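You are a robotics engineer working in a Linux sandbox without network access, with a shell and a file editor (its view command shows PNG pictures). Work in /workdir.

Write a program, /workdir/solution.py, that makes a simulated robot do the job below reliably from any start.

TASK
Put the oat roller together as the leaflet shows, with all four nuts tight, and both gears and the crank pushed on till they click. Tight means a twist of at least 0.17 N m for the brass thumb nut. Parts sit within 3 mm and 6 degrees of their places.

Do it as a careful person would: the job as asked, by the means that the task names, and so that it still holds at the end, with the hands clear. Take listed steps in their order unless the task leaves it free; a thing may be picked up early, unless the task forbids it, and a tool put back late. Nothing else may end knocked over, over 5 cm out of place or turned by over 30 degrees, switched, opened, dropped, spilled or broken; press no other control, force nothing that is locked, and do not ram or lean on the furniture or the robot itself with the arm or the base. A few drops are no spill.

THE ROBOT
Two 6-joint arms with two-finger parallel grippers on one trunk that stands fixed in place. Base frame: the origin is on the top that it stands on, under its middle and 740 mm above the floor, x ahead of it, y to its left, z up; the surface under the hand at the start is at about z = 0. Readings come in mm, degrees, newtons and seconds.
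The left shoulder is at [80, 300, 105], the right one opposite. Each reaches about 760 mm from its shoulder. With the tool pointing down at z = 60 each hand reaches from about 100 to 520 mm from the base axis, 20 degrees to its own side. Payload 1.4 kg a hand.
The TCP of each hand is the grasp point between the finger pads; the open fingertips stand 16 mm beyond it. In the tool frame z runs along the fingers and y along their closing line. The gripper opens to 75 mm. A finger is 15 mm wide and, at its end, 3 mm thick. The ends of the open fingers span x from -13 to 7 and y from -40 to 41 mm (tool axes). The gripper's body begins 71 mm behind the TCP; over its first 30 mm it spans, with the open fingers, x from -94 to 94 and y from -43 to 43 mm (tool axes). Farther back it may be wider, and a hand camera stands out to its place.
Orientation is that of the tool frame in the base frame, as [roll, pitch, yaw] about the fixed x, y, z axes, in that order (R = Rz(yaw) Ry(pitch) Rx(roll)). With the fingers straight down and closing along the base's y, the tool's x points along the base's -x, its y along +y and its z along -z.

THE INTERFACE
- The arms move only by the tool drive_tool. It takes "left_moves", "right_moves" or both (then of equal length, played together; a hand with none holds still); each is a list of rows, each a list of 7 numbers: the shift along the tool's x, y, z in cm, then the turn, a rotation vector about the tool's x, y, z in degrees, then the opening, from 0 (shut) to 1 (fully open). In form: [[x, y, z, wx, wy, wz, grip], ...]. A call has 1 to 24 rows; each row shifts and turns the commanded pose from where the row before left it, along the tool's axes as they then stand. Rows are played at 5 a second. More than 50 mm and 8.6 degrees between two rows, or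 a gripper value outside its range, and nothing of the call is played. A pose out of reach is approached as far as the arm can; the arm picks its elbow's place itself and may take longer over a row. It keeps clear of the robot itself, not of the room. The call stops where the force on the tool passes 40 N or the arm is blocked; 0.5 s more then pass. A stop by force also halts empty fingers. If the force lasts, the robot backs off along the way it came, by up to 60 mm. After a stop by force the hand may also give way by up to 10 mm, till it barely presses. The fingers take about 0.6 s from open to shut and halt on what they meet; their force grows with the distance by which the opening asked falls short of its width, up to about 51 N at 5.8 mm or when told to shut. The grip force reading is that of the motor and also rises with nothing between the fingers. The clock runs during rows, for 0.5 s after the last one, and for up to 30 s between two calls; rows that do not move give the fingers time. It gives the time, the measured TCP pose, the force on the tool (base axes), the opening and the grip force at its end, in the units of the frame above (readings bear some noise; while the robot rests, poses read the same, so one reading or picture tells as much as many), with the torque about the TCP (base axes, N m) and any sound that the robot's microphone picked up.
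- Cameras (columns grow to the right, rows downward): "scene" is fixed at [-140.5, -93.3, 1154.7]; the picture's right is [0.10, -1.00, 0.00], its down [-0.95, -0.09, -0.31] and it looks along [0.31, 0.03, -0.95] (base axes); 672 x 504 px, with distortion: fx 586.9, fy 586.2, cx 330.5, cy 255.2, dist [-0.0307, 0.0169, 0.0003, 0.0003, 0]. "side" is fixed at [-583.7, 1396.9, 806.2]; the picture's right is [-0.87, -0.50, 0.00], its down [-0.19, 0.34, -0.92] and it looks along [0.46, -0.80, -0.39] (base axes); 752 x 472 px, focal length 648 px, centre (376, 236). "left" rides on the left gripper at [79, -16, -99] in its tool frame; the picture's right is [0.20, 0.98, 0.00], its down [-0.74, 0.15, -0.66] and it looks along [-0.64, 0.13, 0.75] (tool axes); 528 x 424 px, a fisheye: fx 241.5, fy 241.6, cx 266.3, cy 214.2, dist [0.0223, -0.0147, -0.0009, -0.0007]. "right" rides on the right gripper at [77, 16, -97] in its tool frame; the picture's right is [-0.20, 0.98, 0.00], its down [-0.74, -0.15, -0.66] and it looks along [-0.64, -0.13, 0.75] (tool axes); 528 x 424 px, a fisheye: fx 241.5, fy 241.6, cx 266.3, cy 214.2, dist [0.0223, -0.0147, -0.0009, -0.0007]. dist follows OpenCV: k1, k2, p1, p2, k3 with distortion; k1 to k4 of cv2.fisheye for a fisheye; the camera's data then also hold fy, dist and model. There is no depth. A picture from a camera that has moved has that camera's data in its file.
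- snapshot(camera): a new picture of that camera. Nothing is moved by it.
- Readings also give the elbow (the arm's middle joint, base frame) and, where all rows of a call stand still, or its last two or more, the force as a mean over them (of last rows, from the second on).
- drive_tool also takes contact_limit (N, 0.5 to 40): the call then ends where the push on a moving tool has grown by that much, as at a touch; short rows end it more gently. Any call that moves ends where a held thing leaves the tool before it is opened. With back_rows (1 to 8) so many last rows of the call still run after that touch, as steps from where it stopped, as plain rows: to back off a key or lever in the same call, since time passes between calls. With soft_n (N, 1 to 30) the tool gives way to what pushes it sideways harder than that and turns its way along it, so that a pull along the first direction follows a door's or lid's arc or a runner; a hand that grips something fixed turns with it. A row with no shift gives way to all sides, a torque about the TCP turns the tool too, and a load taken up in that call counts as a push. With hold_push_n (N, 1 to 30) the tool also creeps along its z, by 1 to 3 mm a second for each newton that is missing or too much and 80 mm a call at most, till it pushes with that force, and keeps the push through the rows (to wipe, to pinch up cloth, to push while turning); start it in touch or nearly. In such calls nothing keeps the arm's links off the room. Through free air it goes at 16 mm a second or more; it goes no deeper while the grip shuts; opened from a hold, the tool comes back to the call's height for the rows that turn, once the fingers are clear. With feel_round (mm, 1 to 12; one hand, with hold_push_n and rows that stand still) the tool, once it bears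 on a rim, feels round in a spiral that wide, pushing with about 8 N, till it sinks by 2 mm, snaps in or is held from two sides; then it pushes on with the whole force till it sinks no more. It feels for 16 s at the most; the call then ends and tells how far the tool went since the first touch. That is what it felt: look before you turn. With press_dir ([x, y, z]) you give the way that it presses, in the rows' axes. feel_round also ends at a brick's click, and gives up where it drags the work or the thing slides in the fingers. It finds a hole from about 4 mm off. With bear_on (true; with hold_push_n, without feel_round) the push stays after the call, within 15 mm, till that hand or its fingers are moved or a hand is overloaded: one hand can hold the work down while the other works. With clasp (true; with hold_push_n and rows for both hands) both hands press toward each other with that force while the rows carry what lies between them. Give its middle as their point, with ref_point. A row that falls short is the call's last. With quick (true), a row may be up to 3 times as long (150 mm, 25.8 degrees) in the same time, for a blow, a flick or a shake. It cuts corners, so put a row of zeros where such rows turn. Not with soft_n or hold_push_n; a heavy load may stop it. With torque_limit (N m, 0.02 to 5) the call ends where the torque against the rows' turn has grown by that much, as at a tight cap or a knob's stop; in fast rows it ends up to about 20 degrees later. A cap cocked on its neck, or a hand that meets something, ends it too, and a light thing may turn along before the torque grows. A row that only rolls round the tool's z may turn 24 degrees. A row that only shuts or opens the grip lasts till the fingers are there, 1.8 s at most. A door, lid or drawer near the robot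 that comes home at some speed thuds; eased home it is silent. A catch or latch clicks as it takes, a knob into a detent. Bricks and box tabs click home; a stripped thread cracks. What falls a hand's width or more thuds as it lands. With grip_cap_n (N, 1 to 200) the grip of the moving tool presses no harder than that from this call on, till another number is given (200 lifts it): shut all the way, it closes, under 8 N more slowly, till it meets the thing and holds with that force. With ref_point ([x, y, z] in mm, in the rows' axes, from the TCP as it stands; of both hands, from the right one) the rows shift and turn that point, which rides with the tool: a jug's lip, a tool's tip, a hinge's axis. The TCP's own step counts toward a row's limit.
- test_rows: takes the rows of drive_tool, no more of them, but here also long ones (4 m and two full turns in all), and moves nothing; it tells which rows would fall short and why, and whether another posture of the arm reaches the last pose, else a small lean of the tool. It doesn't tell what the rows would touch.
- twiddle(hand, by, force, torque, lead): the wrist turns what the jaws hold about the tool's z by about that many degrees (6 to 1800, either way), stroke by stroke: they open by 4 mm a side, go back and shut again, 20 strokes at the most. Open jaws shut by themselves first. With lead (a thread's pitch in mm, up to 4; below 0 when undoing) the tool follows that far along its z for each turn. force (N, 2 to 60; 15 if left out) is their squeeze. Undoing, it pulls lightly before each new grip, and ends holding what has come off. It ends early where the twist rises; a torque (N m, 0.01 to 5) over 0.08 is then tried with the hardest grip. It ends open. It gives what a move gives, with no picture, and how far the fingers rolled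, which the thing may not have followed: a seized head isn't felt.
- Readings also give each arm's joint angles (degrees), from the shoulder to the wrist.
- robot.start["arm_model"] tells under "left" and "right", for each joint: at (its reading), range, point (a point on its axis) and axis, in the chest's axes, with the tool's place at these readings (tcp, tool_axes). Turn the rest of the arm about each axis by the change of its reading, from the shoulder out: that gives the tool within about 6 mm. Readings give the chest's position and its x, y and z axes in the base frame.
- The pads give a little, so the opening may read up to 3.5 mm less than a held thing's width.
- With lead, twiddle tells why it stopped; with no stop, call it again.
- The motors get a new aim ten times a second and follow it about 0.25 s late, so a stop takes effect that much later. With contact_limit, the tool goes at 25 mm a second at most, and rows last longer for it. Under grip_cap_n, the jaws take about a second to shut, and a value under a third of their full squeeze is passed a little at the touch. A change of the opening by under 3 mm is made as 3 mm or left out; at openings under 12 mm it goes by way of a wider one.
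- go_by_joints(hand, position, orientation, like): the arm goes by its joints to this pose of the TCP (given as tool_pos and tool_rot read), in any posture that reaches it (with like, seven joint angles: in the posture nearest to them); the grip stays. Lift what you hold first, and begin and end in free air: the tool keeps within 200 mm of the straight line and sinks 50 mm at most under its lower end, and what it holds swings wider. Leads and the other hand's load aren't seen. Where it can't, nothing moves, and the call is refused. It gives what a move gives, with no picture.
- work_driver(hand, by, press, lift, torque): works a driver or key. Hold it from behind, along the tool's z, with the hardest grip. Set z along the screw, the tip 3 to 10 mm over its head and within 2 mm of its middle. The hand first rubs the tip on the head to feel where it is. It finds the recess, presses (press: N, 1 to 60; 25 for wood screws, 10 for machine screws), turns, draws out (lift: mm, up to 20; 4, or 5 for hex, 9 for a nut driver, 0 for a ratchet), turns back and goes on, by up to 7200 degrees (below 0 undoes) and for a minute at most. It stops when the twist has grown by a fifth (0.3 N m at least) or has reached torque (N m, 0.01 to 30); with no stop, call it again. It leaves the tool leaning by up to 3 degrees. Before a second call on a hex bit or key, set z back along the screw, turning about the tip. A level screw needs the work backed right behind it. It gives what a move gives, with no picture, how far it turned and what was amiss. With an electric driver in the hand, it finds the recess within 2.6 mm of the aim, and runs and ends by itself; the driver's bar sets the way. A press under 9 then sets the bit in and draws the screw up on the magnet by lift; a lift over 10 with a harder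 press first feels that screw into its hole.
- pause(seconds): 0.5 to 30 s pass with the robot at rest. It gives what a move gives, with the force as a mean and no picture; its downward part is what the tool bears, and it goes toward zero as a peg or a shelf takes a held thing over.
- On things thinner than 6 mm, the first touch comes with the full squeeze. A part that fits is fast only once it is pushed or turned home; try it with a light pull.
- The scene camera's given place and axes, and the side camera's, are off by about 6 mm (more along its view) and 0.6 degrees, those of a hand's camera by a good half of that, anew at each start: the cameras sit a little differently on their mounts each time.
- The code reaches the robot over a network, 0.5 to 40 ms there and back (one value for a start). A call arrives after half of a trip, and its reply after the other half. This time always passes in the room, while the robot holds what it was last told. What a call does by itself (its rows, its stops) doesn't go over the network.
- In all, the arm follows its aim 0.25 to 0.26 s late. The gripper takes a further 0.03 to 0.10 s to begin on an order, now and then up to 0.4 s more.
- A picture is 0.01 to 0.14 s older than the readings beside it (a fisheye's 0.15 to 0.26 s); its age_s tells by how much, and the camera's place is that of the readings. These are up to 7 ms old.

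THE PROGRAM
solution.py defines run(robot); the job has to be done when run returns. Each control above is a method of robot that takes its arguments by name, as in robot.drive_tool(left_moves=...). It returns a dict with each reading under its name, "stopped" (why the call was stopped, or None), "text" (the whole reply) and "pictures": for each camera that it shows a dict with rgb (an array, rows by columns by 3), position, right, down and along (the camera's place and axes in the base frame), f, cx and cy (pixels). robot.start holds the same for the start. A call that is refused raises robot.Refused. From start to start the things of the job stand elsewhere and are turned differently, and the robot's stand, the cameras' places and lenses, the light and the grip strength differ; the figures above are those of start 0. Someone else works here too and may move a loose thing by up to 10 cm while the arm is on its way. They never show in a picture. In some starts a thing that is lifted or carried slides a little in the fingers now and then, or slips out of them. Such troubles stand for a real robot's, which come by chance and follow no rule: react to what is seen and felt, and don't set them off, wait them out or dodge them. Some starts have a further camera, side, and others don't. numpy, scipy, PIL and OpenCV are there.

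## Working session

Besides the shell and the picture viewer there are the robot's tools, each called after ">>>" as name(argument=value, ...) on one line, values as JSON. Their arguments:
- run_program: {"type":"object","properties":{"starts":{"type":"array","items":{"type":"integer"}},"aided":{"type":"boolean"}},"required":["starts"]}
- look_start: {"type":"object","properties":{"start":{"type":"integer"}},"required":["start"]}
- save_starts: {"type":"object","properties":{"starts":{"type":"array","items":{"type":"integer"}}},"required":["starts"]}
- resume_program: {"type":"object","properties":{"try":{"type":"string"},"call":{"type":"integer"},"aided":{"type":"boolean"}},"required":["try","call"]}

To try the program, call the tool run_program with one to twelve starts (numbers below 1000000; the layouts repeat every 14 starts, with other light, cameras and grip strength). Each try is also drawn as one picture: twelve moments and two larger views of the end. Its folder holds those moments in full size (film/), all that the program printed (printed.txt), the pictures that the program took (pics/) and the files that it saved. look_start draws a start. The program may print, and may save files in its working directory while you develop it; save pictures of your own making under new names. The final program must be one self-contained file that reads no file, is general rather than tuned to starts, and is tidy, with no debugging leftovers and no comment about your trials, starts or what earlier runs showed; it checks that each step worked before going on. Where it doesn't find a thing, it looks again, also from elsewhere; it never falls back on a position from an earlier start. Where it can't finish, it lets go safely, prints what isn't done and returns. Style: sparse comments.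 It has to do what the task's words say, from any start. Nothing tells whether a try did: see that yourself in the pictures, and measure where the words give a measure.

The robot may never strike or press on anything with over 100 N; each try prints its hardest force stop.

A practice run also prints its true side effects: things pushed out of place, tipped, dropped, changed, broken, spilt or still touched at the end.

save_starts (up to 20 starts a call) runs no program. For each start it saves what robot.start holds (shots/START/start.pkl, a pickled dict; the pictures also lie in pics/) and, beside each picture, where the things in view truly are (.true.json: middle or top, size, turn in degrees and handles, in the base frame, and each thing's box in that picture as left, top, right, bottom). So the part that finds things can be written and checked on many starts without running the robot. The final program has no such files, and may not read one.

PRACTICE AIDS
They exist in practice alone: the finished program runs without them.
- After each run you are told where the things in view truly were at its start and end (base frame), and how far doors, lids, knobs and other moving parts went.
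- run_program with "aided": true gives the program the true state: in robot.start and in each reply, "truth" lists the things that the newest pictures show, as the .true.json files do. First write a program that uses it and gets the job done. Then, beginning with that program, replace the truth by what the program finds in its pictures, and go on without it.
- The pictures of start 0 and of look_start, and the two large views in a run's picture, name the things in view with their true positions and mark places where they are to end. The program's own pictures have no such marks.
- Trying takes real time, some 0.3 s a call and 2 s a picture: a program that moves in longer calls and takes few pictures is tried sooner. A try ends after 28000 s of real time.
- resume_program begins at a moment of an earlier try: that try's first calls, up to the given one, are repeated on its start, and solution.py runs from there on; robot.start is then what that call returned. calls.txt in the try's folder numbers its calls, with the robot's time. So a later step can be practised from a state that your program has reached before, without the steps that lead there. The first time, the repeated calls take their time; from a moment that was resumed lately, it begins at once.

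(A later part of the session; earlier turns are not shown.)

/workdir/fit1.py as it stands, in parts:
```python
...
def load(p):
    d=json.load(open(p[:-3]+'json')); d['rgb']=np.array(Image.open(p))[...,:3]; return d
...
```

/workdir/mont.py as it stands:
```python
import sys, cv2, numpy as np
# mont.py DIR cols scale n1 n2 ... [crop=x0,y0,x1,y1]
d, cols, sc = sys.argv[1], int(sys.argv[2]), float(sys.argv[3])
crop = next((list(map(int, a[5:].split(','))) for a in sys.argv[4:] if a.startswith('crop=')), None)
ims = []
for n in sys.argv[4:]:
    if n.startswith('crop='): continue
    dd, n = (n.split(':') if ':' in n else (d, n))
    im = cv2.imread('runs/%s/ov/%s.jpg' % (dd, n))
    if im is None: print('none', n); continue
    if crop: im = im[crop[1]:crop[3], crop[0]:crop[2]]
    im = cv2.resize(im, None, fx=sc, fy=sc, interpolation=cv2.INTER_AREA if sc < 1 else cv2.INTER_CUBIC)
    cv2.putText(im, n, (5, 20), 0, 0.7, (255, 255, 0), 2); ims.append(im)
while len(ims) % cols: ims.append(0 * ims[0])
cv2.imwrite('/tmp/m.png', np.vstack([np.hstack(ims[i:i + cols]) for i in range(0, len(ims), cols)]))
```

View /tmp/m.png

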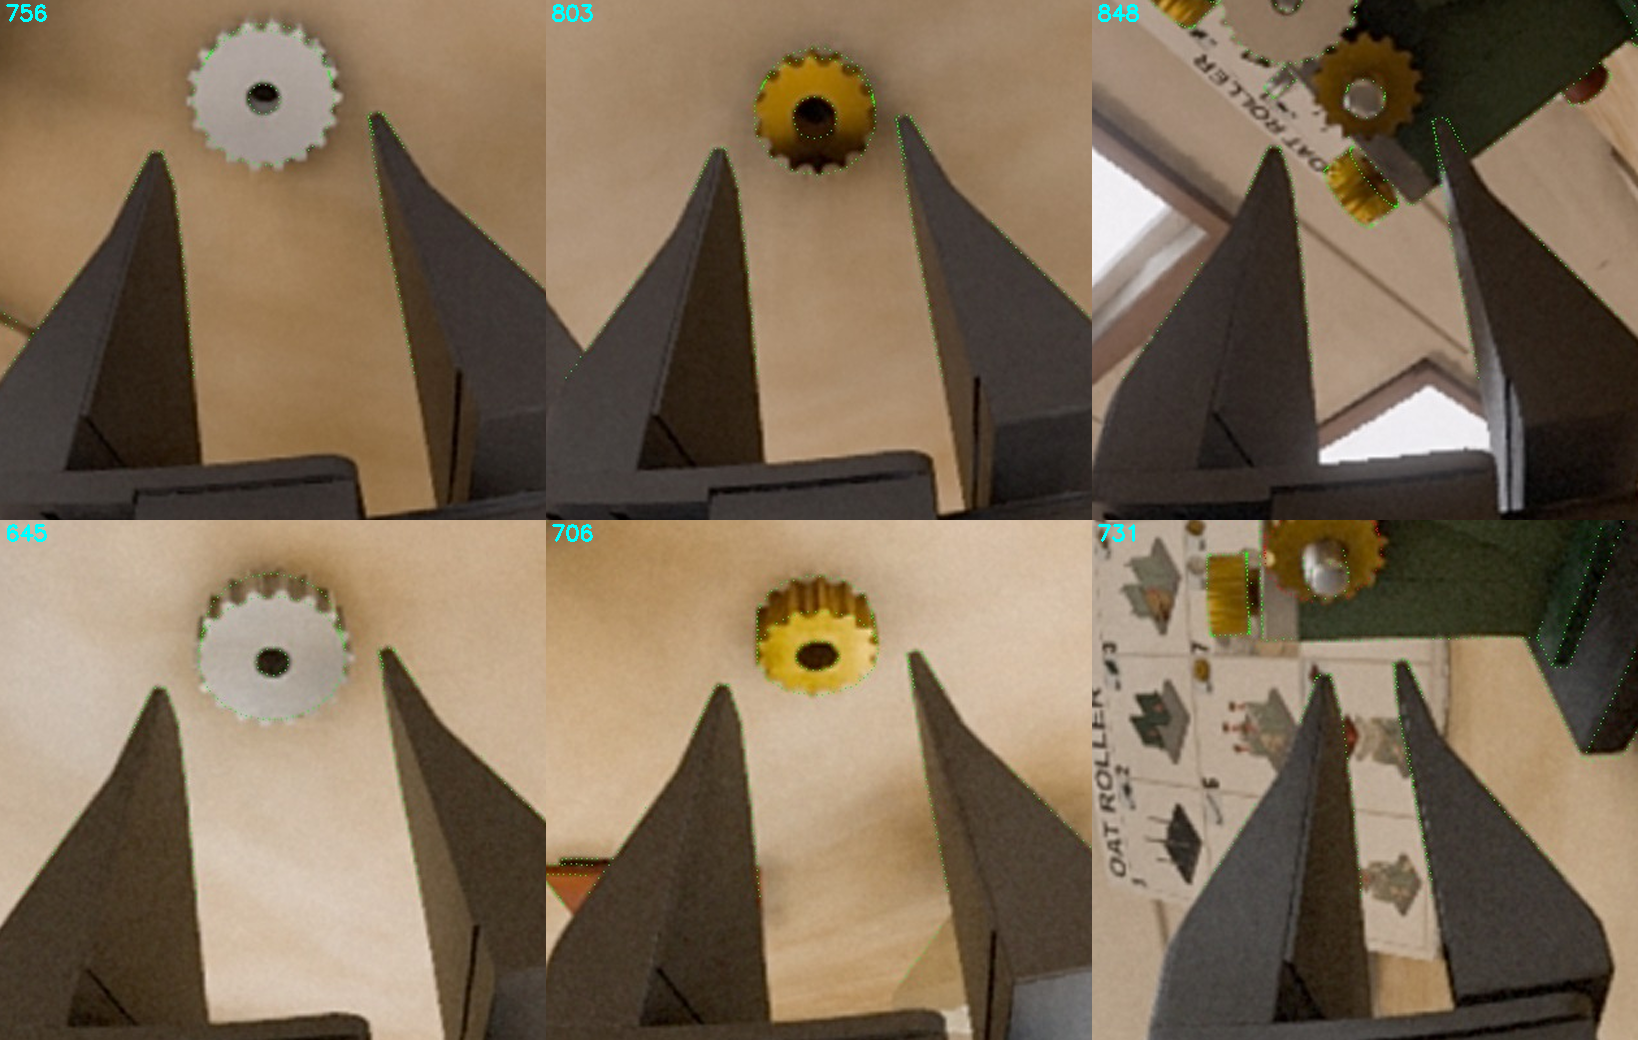

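```bash
cd /workdir; for d in runs/0*; do if [ -f $d/log.txt ] && grep -qE "push [0-9]+ F|heard: snap" $d/log.txt; then echo "== $d"; grep -E "push|heard: (snap|click)|CARRY (white|brass|crank)|POISE" $d/log.txt | cut -d' ' -f1,3- | sed -E 's/([0-9]\.[0-9]{1})[0-9]+/\1/g' | cut -c1-110 | head -40; fi; done 2>/dev/null | grep -v "^== runs/025" | head -150
```

```text
== runs/019_start4
203 CARRY white gear 5.8 tool z [ 0.8 -0.0 -0.4]
222 push 6 F [-3.0 -1.3 -2.7] [0.1 0.1 0. ] off [-0.1 -0.4 -0.   0.6 -0.3  1.1] False
223 push 12 F [-7.5 -1.8 -2.7] [ 0.0  0.0 -0.0] off [ 0.1 -0.1  0.2  0.3 -0.1 -0. ] False
224    ! ['heard: snap']
224 push 18 F [-9.9 -0.8 -3.8] [-0.0  0.4 -0.0] off [ 0.8 -0.1  0.  -0.3  0.4 -0.9] False
225 push 24 F [-15.3  -1.4  -2.5 ] [-0.0  0.2 -0.2 ] off [ 1.1  0.1 -0.2 -0.8  1.4 -1.6] False
226 push 30 F [-18.3  -2.7   -6.8] [-0.0  0.1 -0.2] off [ 1.6  0.1 -0.2 -1.2  2.3 -2.2] False
== runs/022_start43
183 push 5 F 5.0 [-1.6  1.4  4.9] [-0.0 -0.0  0.  ] off [-0.9  1.3   0.  ] 0.4 False
184 push 10 F 8.6 [-1.0  0.6  8.5] [-0.0 -0.0  0.  ] off [-0.8   1.6 -0.3] 0.4 False
440 push 5 F 9.1 [0.6 0.3 9.0] [ 0.0 -0.0  0.0] off [-1.9  1.9 -0.6] 0.3 False
441 push 10 F 9.2 [-0.6  0.6  9.1] [ 0.0 -0.0 -0.0] off [-2.2  2.6 -1.0] 0.8 False
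461 CARRY brass gear 0.8 tool z [ 0.2  0.1 -0.9]
477 CARRY brass gear 0.7 tool z [-0.2  0.1 -0.9]
479 CARRY brass gear 0.8 tool z [-0.2  0.1 -0.9]
499 CARRY brass gear 0.8 tool z [ 0.0 -0.2 -0.9]
517 CARRY brass gear 1.0 tool z [-0.2  0.1 -0.9]
519 CARRY brass gear 1.1 tool z [-0.2  0.1 -0.9]
544 CARRY brass gear 0.6 tool z [ 0.0 -0.   -1.  ]
566 CARRY brass gear 0.5 tool z [-0. -0. -1.]
585 CARRY brass gear 0.6 tool z [-0.   -0.0 -1.  ]
604 CARRY brass gear 0.8 tool z [ 0.0  0.0 -1.  ]
605 CARRY brass gear 1.1 tool z [ 0.0  0.0 -1.  ]
621 CARRY brass gear 1.2 tool z [ 0.0  0.0 -1.  ]
637 CARRY brass gear 1.6 tool z [ 0.0  0.   -1.  ]
657 CARRY brass gear 1.8 tool z [ 0.0  0.0 -1.  ]
658 CARRY brass gear 2.7 tool z [ 0.0  0.   -1.  ]
674 CARRY brass gear 0.9 tool z [ 0.1 -0.1 -0.9]
675 CARRY brass gear 1.7 tool z [ 0.3  -0.0 -0.9]
695 CARRY brass gear 1.0 tool z [-0.4  0.2 -0.8]
712 CARRY brass gear 0.9 tool z [ 0.5  0.   -0.8]
730 CARRY brass gear 0.9 tool z [ 0.2 -0.4 -0.8]
748 CARRY brass gear 1.1 tool z [ 0.1 -0.4 -0.8]
766 CARRY brass gear 1.1 tool z [ 0.2 -0.4 -0.8]
787 CARRY brass gear 0.8 tool z [ 0.1 -0.5  -0.8]
804 CARRY brass gear 0.8 tool z [ 0.2 -0.4 -0.8]
825 CARRY brass gear 1.2 tool z [ 0.1 -0.5  -0.8]
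842 CARRY brass gear 0.9 tool z [ 0.2 -0.4 -0.8]
859 CARRY brass gear 0.9 tool z [ 0.1 -0.4 -0.8]
880 CARRY brass gear 1.3 tool z [-0.2  0.1 -0.9]
901 CARRY brass gear 1.0 tool z [ 0.0 -0.2 -0.9]
919 CARRY brass gear 1.5 tool z [-0.2  0.1 -0.9]
921 CARRY brass gear 1.6 tool z [-0.2  0.1 -0.9]
941 CARRY brass gear 1.4 tool z [ 0.0 -0.2 -0.9]
958 CARRY brass gear 1.5 tool z [-0.2  0.1 -0.9]
978 CARRY brass gear 1.5 tool z [ 0.0 -0.2 -0.9]
998 CARRY brass gear 1.8 tool z [-0.2  0.1 -0.9]
1000 CARRY brass gear 1.9 tool z [-0.3  0.1 -0.9]
== runs/022_start50
305 push 5 F 7.6 [1.5 0.2 7.5] [-0.1  0.0 -0.0] off [-3.7 -2.9 -0.2] 1.1 False
306 push 10 F 9.3 [-0.9  -0.8  9.2] [-0.0 -0.0 -0.0] off [-4.4 -3.4 -1.1] 1.5 False
377 CARRY white gear 3.5 tool z [ 0.0  0.7 -0.6]
448 push 6 F 23.9 [ -7.5 -22.6   6.7 ] [-0.0 -0.0 -0.0] off [-4.1 -5.5 -1.1] 1.3 False
449 push 12 F 21.2 [ -6.5 -20.1   2.9 ] [-0.0  0.0  0.0] off [-3.   -3.0 -3.3] 1.4 False
450 push 18 F 24.2 [-11.7 -21.5   2.1] [-0.0  0.0  0.0] off [-2.8 -2.1 -3.3] 1.3 False
451 push 24 F 26.1 [-12.6 -23.2  -0.8] [-0.0 -0.0  0.0] off [-0.8 -0.4 -2.9] 1.3 False
452 push 30 F 30.3 [ -7.9 -29.3   0.5 ] [-0.2  0.1  0.0] off [ 0.0  0.7  -2.4] 1.1 False
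498 CARRY brass gear 3.0 tool z [ 0.7  0.5 -0.3]
519 push 6 F 3.0 [ 1.5 -3.6 -1.7] [0.0 0.0 0.0] off [-2.8   1.8  1.0] 0.7 False
520 push 12 F 5.6 [-2.1  -5.2  -0.9] [-0.0  0.0 -0.1] off [-2.9  2.4  0.7] 0.9 False
521 push 18 F 8.7 [-1.2 -8.7 -3.3] [-0.0  0.0 -0.1] off [-2.5  3.0  1.3] 1.2 False
522    ! ['heard: snap']
522 push 24 F 13.8 [ -4.0 -13.2  -2.4] [-0.1  0.0 -0.1] off [-3.0  5.1  1.2] 1.7 True
563 CARRY crank 1.1 tool z [-0.0  0.5  -0.8]
582 CARRY crank 3.1 tool z [ 0.2 -0.0 -0.9]
614 CARRY crank 1.0 tool z [-0.0  0.2 -0.9]
630 CARRY crank 3.3 tool z [ 0.0 -0.   -1.  ]
647 push 8 F 2.7 [ 1.1 -3.2  2.6] [-0.3  0.1  0.0] off [-0.5   2.3  2.3 ] 0.9 False
648 push 16 F 2.1 [ 0.0 -2.2  4.6] [-0.5  0.3   0.1] off [-1.2  4.2  1.8] 1.1 False
649 push 24 F -0.1 [-0.5  0.2  3.7] [-0.2  0.0  0.0] off [-2.4  6.7  2.0] 1.5 False
650 push 32 F 3.0 [ 1.0 -3.4  3.5 ] [-0.3  0.2   0.1 ] off [-2.7   8.6  1.9] 1.7 False
651 push 40 F 6.6 [-2.6 -6.1  5.5] [-0.4  0.2  0.0] off [-3.2  10.0  2.0] 2.1 False
652 push 48 F 15.5 [ -1.7 -15.7   2.4] [-0.4  0.2  0.0] off [-3.3  11.2  2.1] 1.9 False
662 push 8 F 0.0 [ 0.0 -0.0  0.5 ] [-0.0  0.0  0.0] off [-0.2  1.7  3.6] 1.3 False
663 push 16 F 1.1 [ 1.6 -1.6 -0.9] [-0.0  0.0  0.  ] off [-2.1  5.4  5.0] 2.2 False
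664 push 24 F 0.0 [-0.4  0.0  0.3] [-0.0 -0.0 -0.0] off [-2.3  9.5 10.1] 3.4 False
665 push 32 F 2.7 [ 0.7  -3.0 -0.1] [-0.0  0.0  0.0] off [-1.2 11.7 15.2] 4.7 False
666 push 40 F 3.2 [-1.2  -2.9  1.1] [-0.0  0.0  0.0] off [-1.5 14.6  20.8] 6.4 False
667 push 48 F 1.7 [ 1.1 -2.2 -0.8] [-0.0  0.    0.  ] off [-3.4 19.2 20.9] 6.7 False
676 push 8 F 1.0 [ 1.0 -1.4 -0.8] [-0.0  0.0  0.0] off [0.2 2.3 3.9] 0.8 False
677 push 16 F 1.1 [ 1.1 -1.5 -0.9] [ 0.    0.0 -0.0] off [-1.    5.4  6.3] 2.1 False
678 push 24 F 0.7 [ 0.7 -1.   -1.1] [-0.0  0.0 -0.0] off [-1.3  8.9 11.1] 3.2 False
679 push 32 F 0.4 [ 0.9 -0.7 -0.9] [ 0.0  0.0 -0.0] off [-3.0 11.4 15.2] 4.6 False
680 push 40 F 0.2 [-0.3 -0.0 -0.3] [-0.0  0.0  0.  ] off [-3.6 14.2 18.8] 5.9 False
681 push 48 F 0.4 [ 0.2 -0.5 -0.0] [ 0.0  0.0 -0.0] off [-4.2 16.0 22.9 ] 7.0 False
== runs/022_start52
218 push 5 F 10.9 [ 0.4  1.8 10.9] [-0.0  0.0  0.  ] off [-1.4  0.0  1.9] 0.1 False
219 push 10 F 12.1 [-0.4 -1.2 12.1] [ 0.0  0.0 -0.0] off [-1.5  0.1  1.6] 0.3 False
== runs/022_start53
173 push 5 F 7.1 [2.1 0.7 7.1] [-0.0  0.0 -0.0] off [-0.7 -1.    0.9] 0.3 False
174 push 10 F 10.1 [ 1.7  1.0 10.0] [-0.0  0.0  0.  ] off [-1.1 -1.2  0.3] 0.4 False
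377 POISE right 1.4 [ 0.3   0.2 -0.9] [ 0. -0.  1.]
381 push 5 F 11.6 [-1.9 -1.6 11.6] [-0.0  0.0 -0.0] off [-1.5 -0.0  4.6] 0.3 False
382 push 10 F 15.2 [-2.1  -1.7 15.2 ] [-0.0  0.0 -0.0] off [-1.5 -0.8  3.4] 0.3 False
387 POISE right 1.7 [ 0.4   0.0 -0.9] [ 0. -0.  1.]
391 push 5 F 12.4 [-2.5 -1.9 12.4 ] [0.0 0.0 0.  ] off [-0.2 -1.3  5.3] 0.6 False
392 push 15 F 20.3 [-0.4 -0.1 20.3] [0.   0.0 0.0] off [-1.2 -2.0  3.7] 0.2 False
429 POISE right 1.2 [ 0.1  0.1 -0.9] [0. 0. 1.]
433 push 5 F 14.5 [ 0.2 -2.2 14.5] [-0.0  0.0  0.  ] off [-0.3 -0.2  4.4] 0.4 False
434 push 10 F 15.7 [-0.8 -2.3 15.7] [-0.0 -0.0  0.0] off [-0.3 -0.7  3.9] 0.2 False
439 POISE right 1.3 [ 0.1  0.1 -0.9] [0. 0. 1.]
443 push 5 F 18.3 [ 1.1 -0.8 18.3] [-0.1  0.1  0.0] off [-0.0 -0.1  4.3] 0.2 False
444 push 15 F 20.3 [-0.4 -1.9 20.3] [0.0 0.1  0.0] off [-0.3 -1.    3.8] 0.3 False
449 POISE right 1.4 [ 0.2   0.0 -0.9] [0. 0. 1.]
453 push 5 F 16.8 [ 0.2 -0.3 16.8] [-0.0  0.1  0.0] off [-0.5 -1.2  4.2] 0.5 False
454 push 20 F 23.3 [ 0.1 -1.8 23.2] [0.0 0.1 0.0] off [-1.5 -1.7   1.7] 0.4 False
459 POISE right 1.4 [ 0.2   0.0 -0.9] [-0.  0.  1.]
463 push 5 F 15.5 [-0.0 -0.7 15.4] [-0.0  0.0  0.0] off [-1.8 -1.4  4.0] 0.5 False
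464 push 25 F 24.3 [ 0.2 -0.8 24.3] [0.0 0.0 0.  ] off [-3.4 -2.4  0.8] 0.6 False
469 POISE right 1.4 [ 0.1  0.1 -0.9] [-0.  0.  1.]
473 push 5 F 15.8 [ 1.2 -0.0 15.8 ] [-0.1   0.0 -0.0] off [-0.9 -2.0  4.8] 0.3 False
474 push 30 F 26.0 [ 1.0  0.1 26.0] [ 0.0  0.0 -0.0] off [-3.2  -2.6 -1.1] 0.7 False
481 POISE right 1.3 [ 0.1  0.1 -0.9] [-0.  0.  1.]
485 push 5 F 16.7 [ 1.0 -2.4 16.7] [-0.1   0.0 -0.0] off [-0.9 -0.2  4.3] 0.5 False
486 push 10 F 17.6 [-0.9 -3.1 17.5] [-0.0 -0.0  0.  ] off [-1.0 -0.6  3.8] 0.3 False
491 POISE right 1.3 [ 0.1  0.1 -0.9] [-0.  0.  1.]
495 push 5 F 16.4 [ 1.3 -1.2 16.4] [-0.0  0.1   0.0] off [-1.0 -1.3  4.8] 0.4 False
496 push 15 F 11.7 [ 0.1 -0.2 11.7 ] [-0.0  0.0  0.0] off [-2.5 -3.2 -0.9] 0.9 False
761 CARRY white gear 2.7 tool z [ 1.    0.0 -0.0]
784 push 6 F 10.6 [-10.5   -1.8  -2.3] [ 0.0 -0.0  0.0] off [-2.0 -2.8  0.3] 1.2 False
785 push 12 F 13.0 [-12.3  -4.0  -3.2 ] [-0.0 -0.0 -0.0] off [-1.6 -2.4  0.9] 0.9 False
786    ! ['heard: snap']
786 push 18 F 17.2 [-16.1  -5.8  -3.2] [ 0.0  0.0 -0.1] off [-0.7 -1.6  0.9] 0.8 True
812 CARRY brass gear 2.1 tool z [ 0.9  0.0 -0.1]
842 push 6 F 5.5 [-5.1 -2.0 -1.1] [-0.0  0.0 -0.0] off [-0.7 -1.6  0.1] 0.6 False
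843 push 12 F 12.1 [-10.9  -5.2  -2.0] [ 0.0  0.0 -0.0] off [ 0.0 -1.5  0.7] 0.6 False
844    ! ['heard: snap']
844 push 18 F 13.4 [-12.5  -4.6   -1.8] [-0.0  0.0 -0.1 ] off [ 0.5 -1.3  1.1] 0.8 True
862 CARRY crank 0.8 tool z [ 0.4  0.2 -0.8]
881 CARRY crank 2.3 tool z [-0.0  0.9 -0.2]
895 push 6 F 8.8 [-7.7 -4.7 -0.0] [ 0.1 -0.3  0.0] off [-0.0 -1.0 -0.4] 0.3 False
661 CARRY white gear 3.4 tool z [ 0.7  0.5 -0.2]
702 push 6 F 26.3 [-21.5  -15.5   8.6] [-0.1   0.1  -0.2] off [-4.4 -0.9 -3.5 ] 1.5 False
703 push 12 F 29.4 [-23.3 -18.6   6.6 ] [-0.0  0.2  -0.2] off [-3.0  0.2 -1.3] 1.1 False
704 push 18 F 29.0 [-23.6 -17.3   6.1] [-0.1  0.3 -0.1] off [-2.2 -0.0 -0.6] 0.9 False
705 push 24 F 25.3 [-21.6 -13.0  -2.5] [-0.0  0.2 -0.1 ] off [ 0.3 -1.1  0.8] 0.8 False
706 push 30 F 23.7 [-21.5 -10.    -3.4] [-0.1  0.4 -0.0] off [ 4.3 -2.5   1.8] 1.6 False
711 POISE left 1.5 [ 0.9  0.2 -0.3 ] [-0.8 -0.4  0.  ]
719 POISE left 1.6 [ 0.9  0.2 -0.3 ] [-0.8 -0.4  0.  ]
727 POISE left 1.6 [ 0.9  0.2 -0.3 ] [-0.8 -0.4  0.  ]
735 POISE left 1.7 [ 0.9  0.2 -0.3 ] [-0.8 -0.5   0.  ]
743 POISE left 1.6 [ 0.9  0.2 -0.3 ] [-0.8 -0.4  0.  ]
751 POISE left 1.6 [ 0.9  0.2 -0.3 ] [-0.8 -0.4  0.  ]
766 CARRY brass gear 2.3 tool z [ 0.9  0.0 -0.2]
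779 push 6 F 9.9 [-9.6 -3.1 -1.8] [ 0.0  0.0 -0.0] off [-0.2  0.2  0.2] 0.4 False
780 push 12 F 15.1 [-13.0  -7.6  -0.2] [-0.0  0.0 -0.1] off [0.0 1.0 0.5] 0.7 False
781 push 18 F 15.8 [-15.4  -4.7  -2.7] [-0.1  0.0 -0.1] off [0.7 1.2 1.1] 1.2 False
782 push 24 F 24.1 [-20.1 -13.3  -4.3] [ 0.0  0.0 -0.1] off [0.6 1.9 1.4] 1.5 False
783 push 30 F 25.7 [-21.3 -14.4   -7.2] [-0.0  0.0 -0.2] off [1.8 3.1  2.0] 2.1 False
```

```bash
cd /workdir; grep "TRUTH base" runs/025_start{44,45,65,69}/log.txt runs/022_start50/log.txt | grep -E "fra" | cut -c1-200; grep -E "MISFIT frame" runs/025_start{44,45,65,69}/log.txt | cut -c1-150 | uniq -f2; python3 - <<'E'
import json,glob
for f in glob.glob('/workdir/shots/4/pics/*scene*.true.json')+glob.glob('/workdir/shots/4/*scene*.true.json'):
    d=json.load(open(f))
    print(f); 
    for t in (d if isinstance(d,list) else d.get('things',d)): print(t)
E
```

```text
runs/025_start44/log.txt:163 548 TRUTH base [362. -90.] -170 fra[45.7  0.1 61. ]-1
runs/025_start44/log.txt:210 698 TRUTH base [362. -90.] -170 fra[45.7  0.1 61. ]-1 fra[-46.9  -0.9  61. ]-179
runs/025_start45/log.txt:194 613 TRUTH base [382. -82.] -162 fra[-45.5  -1.   61. ]-180
runs/025_start45/log.txt:240 741 TRUTH base [382. -82.] -162 fra[46.2 -0.3 61. ]1 fra[-45.5  -1.   61. ]-180
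runs/025_start65/log.txt:119 447 TRUTH base [384. -72.] -152 fra[45.6  0.6 61. ]0
runs/025_start65/log.txt:168 587 TRUTH base [384. -72.] -152 fra[45.6  0.6 61. ]0 fra[-46.5  -0.2  61. ]-180
runs/025_start69/log.txt:144 460 TRUTH base [377.  43.] -166 fra[47.3 -0.5 61. ]0
runs/025_start69/log.txt:173 545 TRUTH base [377.  43.] -166 fra[47.3 -0.5 61. ]0 fra[-46.3   0.2  61. ]-180
runs/022_start50/log.txt:132 1185 TRUTH base [ 430. -168.] -109 fra[46.8 -0.8 61. ]0
runs/022_start50/log.txt:170 1384 TRUTH base [ 430. -168.] -109 fra[46.8 -0.8 61. ]0 fra[-46.5  -0.1  61. ]179
runs/025_start44/log.txt:162 547 MISFIT frame 0.6770518771767902 [0.6 0.7 0.5 0.7] [ 0.   0.5 -0.5  0.2  0.7  0.6]
runs/025_start44/log.txt:209 696 MISFIT frame 0.7808733674185087 [0.8 1.7 0.2 1.1] [ 0.1 -0.1  1.1  0.2  1.7  0.8]
runs/025_start45/log.txt:193 611 MISFIT frame 0.6419767660397298 [0.8 1.6 0.1 0.2] [ 0.1  0.1  0.  -0.6  1.5  0.8]
runs/025_start45/log.txt:239 740 MISFIT frame 0.550025919416964 [0.8 1.2 0.2 0.2] [ 0.   0.2 -0.1  0.7 -1.   0.8]
runs/025_start65/log.txt:118 445 MISFIT frame 0.5971708160112483 [0.9 0.8 0.2 0.3] [ 0.2  0.2 -0.1 -0.4 -0.7  0.9]
runs/025_start65/log.txt:167 585 MISFIT frame 0.6415671096576009 [0.7 1.4 0.2 0.4] [-0.1  0.   0.3  0.7  1.2  0.7]
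runs/025_start69/log.txt:143 459 MISFIT frame 0.827457832546831 [0.7 1.5 0.1 0.1] [-0.   0.1 -0.   1.  -1.1  0.7]
runs/025_start69/log.txt:172 543 MISFIT frame 0.7565147907686869 [0.8 0.7 0.1 0.1] [ 0.1 -0.   0.1  0.6  0.3  0.8]
/workdir/shots/4/pics/000_scene.true.json
{'name': 'oat roller base', 'centre': [277.0, -183.0, 62.0], 'size': [170.0, 144.0, 124.0], 'yaw': 179.0, 'tilt': 0, 'foot_top_z': [0.0, 124.0], 'box': [285, 252, 356, 329]}
{'name': 'side frame', 'centre': [112.0, -100.0, 41.0], 'size': [30.0, 108.0, 82.0], 'yaw': 9.0, 'tilt': 0, 'foot_top_z': [0.0, 82.0], 'box': [274, 347, 324, 378]}
{'name': 'bearing bar', 'centre': [287.0, 168.0, 11.0], 'size': [16.0, 108.0, 21.0], 'yaw': -1.0, 'tilt': 0, 'foot_top_z': [0.0, 21.0], 'box': [154, 308, 200, 323]}
{'name': 'side frame', 'centre': [475.0, 261.0, 41.0], 'size': [30.0, 108.0, 82.0], 'yaw': 5.0, 'tilt': 0, 'foot_top_z': [0.0, 82.0], 'box': [100, 235, 156, 265]}
{'name': 'bearing bar', 'centre': [337.0, 17.0, 11.0], 'size': [16.0, 108.0, 21.0], 'yaw': -103.0, 'tilt': 0, 'foot_top_z': [0.0, 21.0], 'box': [231, 263, 241, 305]}
{'name': 'fluted roller', 'centre': [233.0, -394.0, 26.0], 'size': [31.0, 31.0, 120.0], 'yaw': -180.0, 'tilt': 90, 'foot_top_z': [8.0, 43.0], 'box': [407, 278, 433, 292]}
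{'name': 'black roller', 'centre': [293.0, -386.0, 26.0], 'size': [31.0, 31.0, 106.0], 'yaw': -180.0, 'tilt': 90, 'foot_top_z': [8.0, 43.0]}
{'name': 'oat hopper', 'centre': [517.0, -214.0, 38.0], 'size': [108.0, 92.0, 76.0], 'yaw': 57.0, 'tilt': 0, 'foot_top_z': [0.0, 76.0], 'box': [285, 170, 336, 216]}
{'name': 'hopper lid', 'centre': [502.0, -442.0, 17.0], 'size': [112.0, 96.0, 33.0], 'yaw': 65.0, 'tilt': 0, 'foot_top_z': [0.0, 33.0], 'box': [387, 175, 420, 210]}
{'name': 'flake box', 'centre': [463.0, -86.0, 20.0], 'size': [58.0, 138.0, 40.0], 'yaw': -94.0, 'tilt': 0, 'foot_top_z': [0.0, 40.0], 'box': [254, 201, 282, 254]}
{'name': 'brass gear', 'centre': [249.0, -666.0, 6.0], 'size': [27.0, 27.0, 12.0], 'yaw': -7.0, 'tilt': 0, 'foot_top_z': [0.0, 12.0], 'box': [502, 254, 515, 267]}
{'name': 'white gear', 'centre': [368.0, -297.0, 6.0], 'size': [35.0, 35.0, 12.0], 'yaw': 129.0, 'tilt': 0, 'foot_top_z': [0.0, 12.0], 'box': [349, 240, 362, 255]}
{'name': 'roller crank', 'centre': [170.0, -580.0, 11.0], 'size': [77.0, 22.0, 61.0], 'yaw': -16.0, 'tilt': 90, 'foot_top_z': [0.0, 22.0], 'box': [475, 281, 500, 310]}
{'name': 'brass thumb nut', 'centre': [201.0, 253.0, 8.0], 'size': [24.0, 24.0, 15.0], 'yaw': -12.0, 'tilt': 0, 'foot_top_z': [0.0, 15.0], 'box': [138, 352, 150, 363]}
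{'name': 'brass thumb nut', 'centre': [540.0, 17.0, 8.0], 'size': [24.0, 24.0, 15.0], 'yaw': 107.0, 'tilt': 0, 'foot_top_z': [0.0, 15.0], 'box': [220, 207, 230, 217]}
{'name': 'brass thumb nut', 'centre': [312.0, 274.0, 8.0], 'size': [24.0, 24.0, 15.0], 'yaw': -173.0, 'tilt': 0, 'foot_top_z': [0.0, 15.0], 'box': [126, 309, 138, 320]}
```

```bash
cd /workdir; python3 mont.py 025_start45 3 0.6 794 851 025_start69:670 025_start69:744 025_start65:727 025_start65:795
```

```text
(no output)
```

View /tmp/m.png

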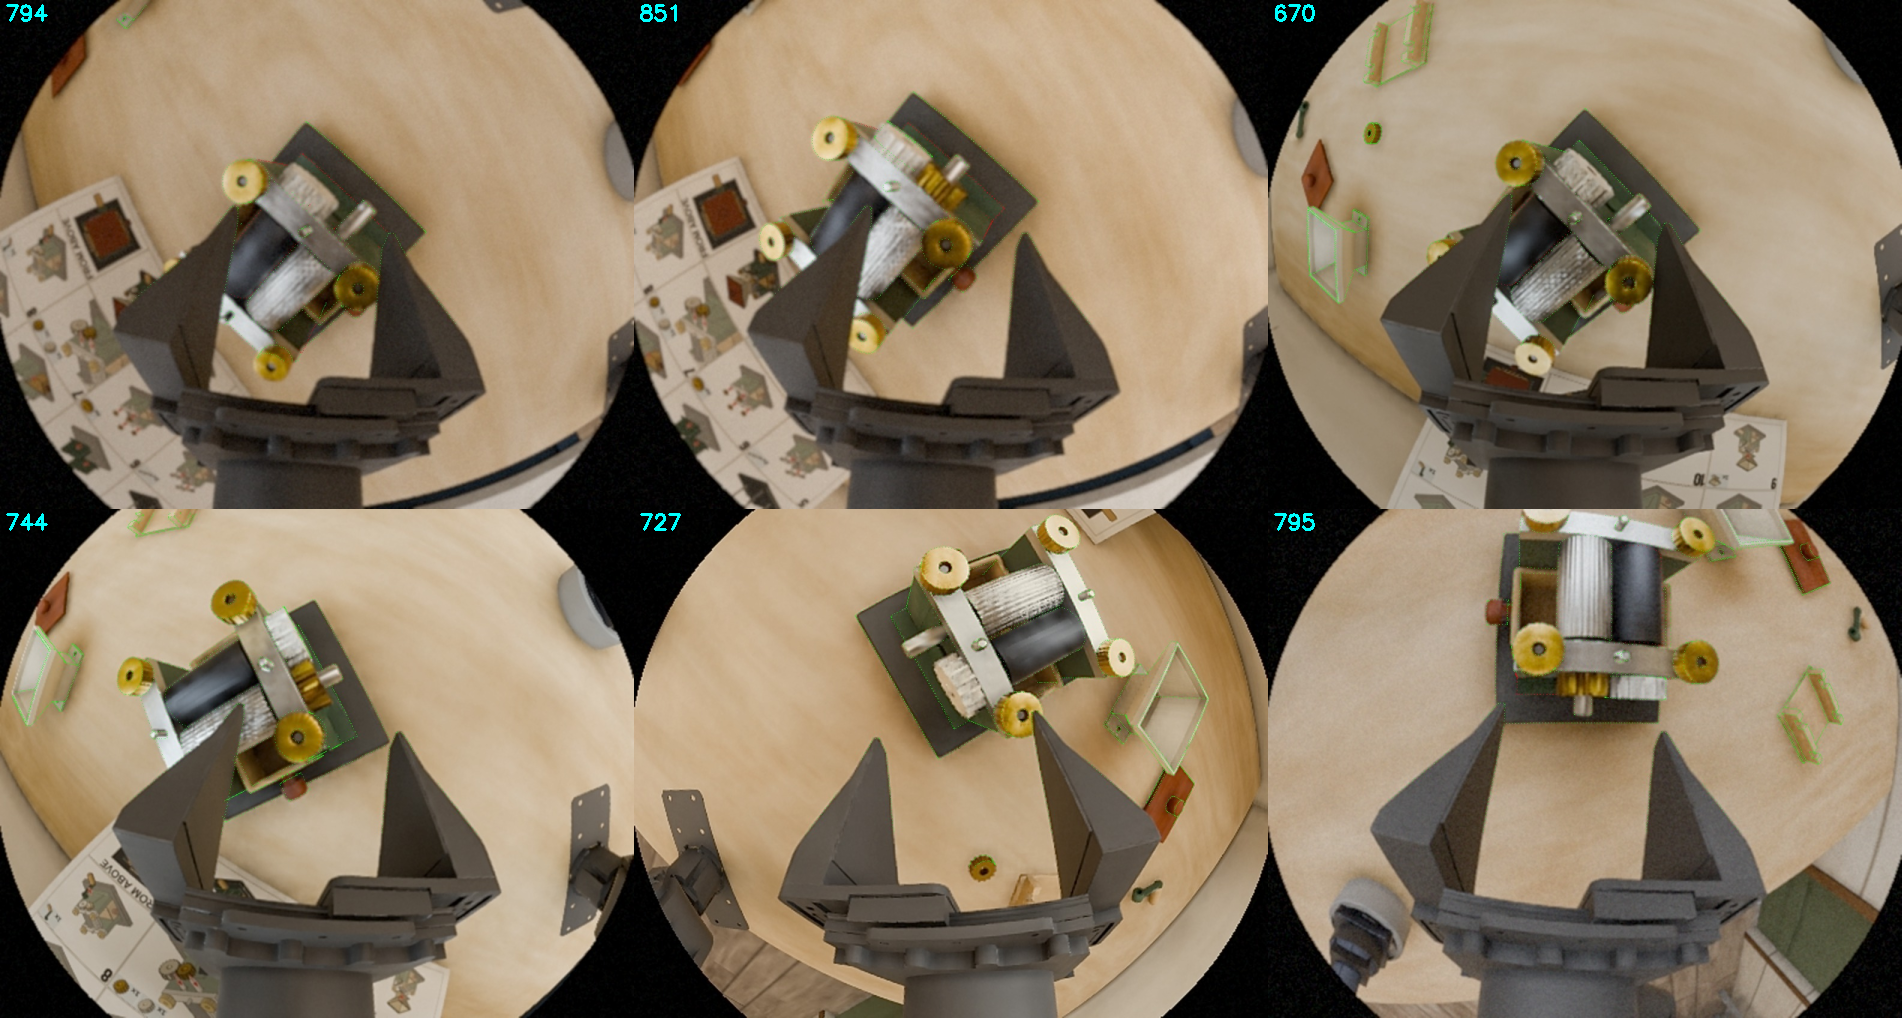

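```bash
cd /workdir; python3 - <<'E'
import cv2, numpy as np
out=[]
for d,n,c,a in (('025_start45',851,(460,310),-42),('025_start69',744,(480,280),-65),('025_start65',795,(560,270),180)):
    im=cv2.imread('runs/%s/ov/%d.jpg'%(d,n))
    M=cv2.getRotationMatrix2D(c,-a,3.0); M[:,2]+=np.array([320,400])-c
    out.append(cv2.warpAffine(im,M,(640,900),flags=cv2.INTER_CUBIC))
cv2.imwrite('/tmp/m.png',np.hstack(out))
E
```

```text
(no output)
```

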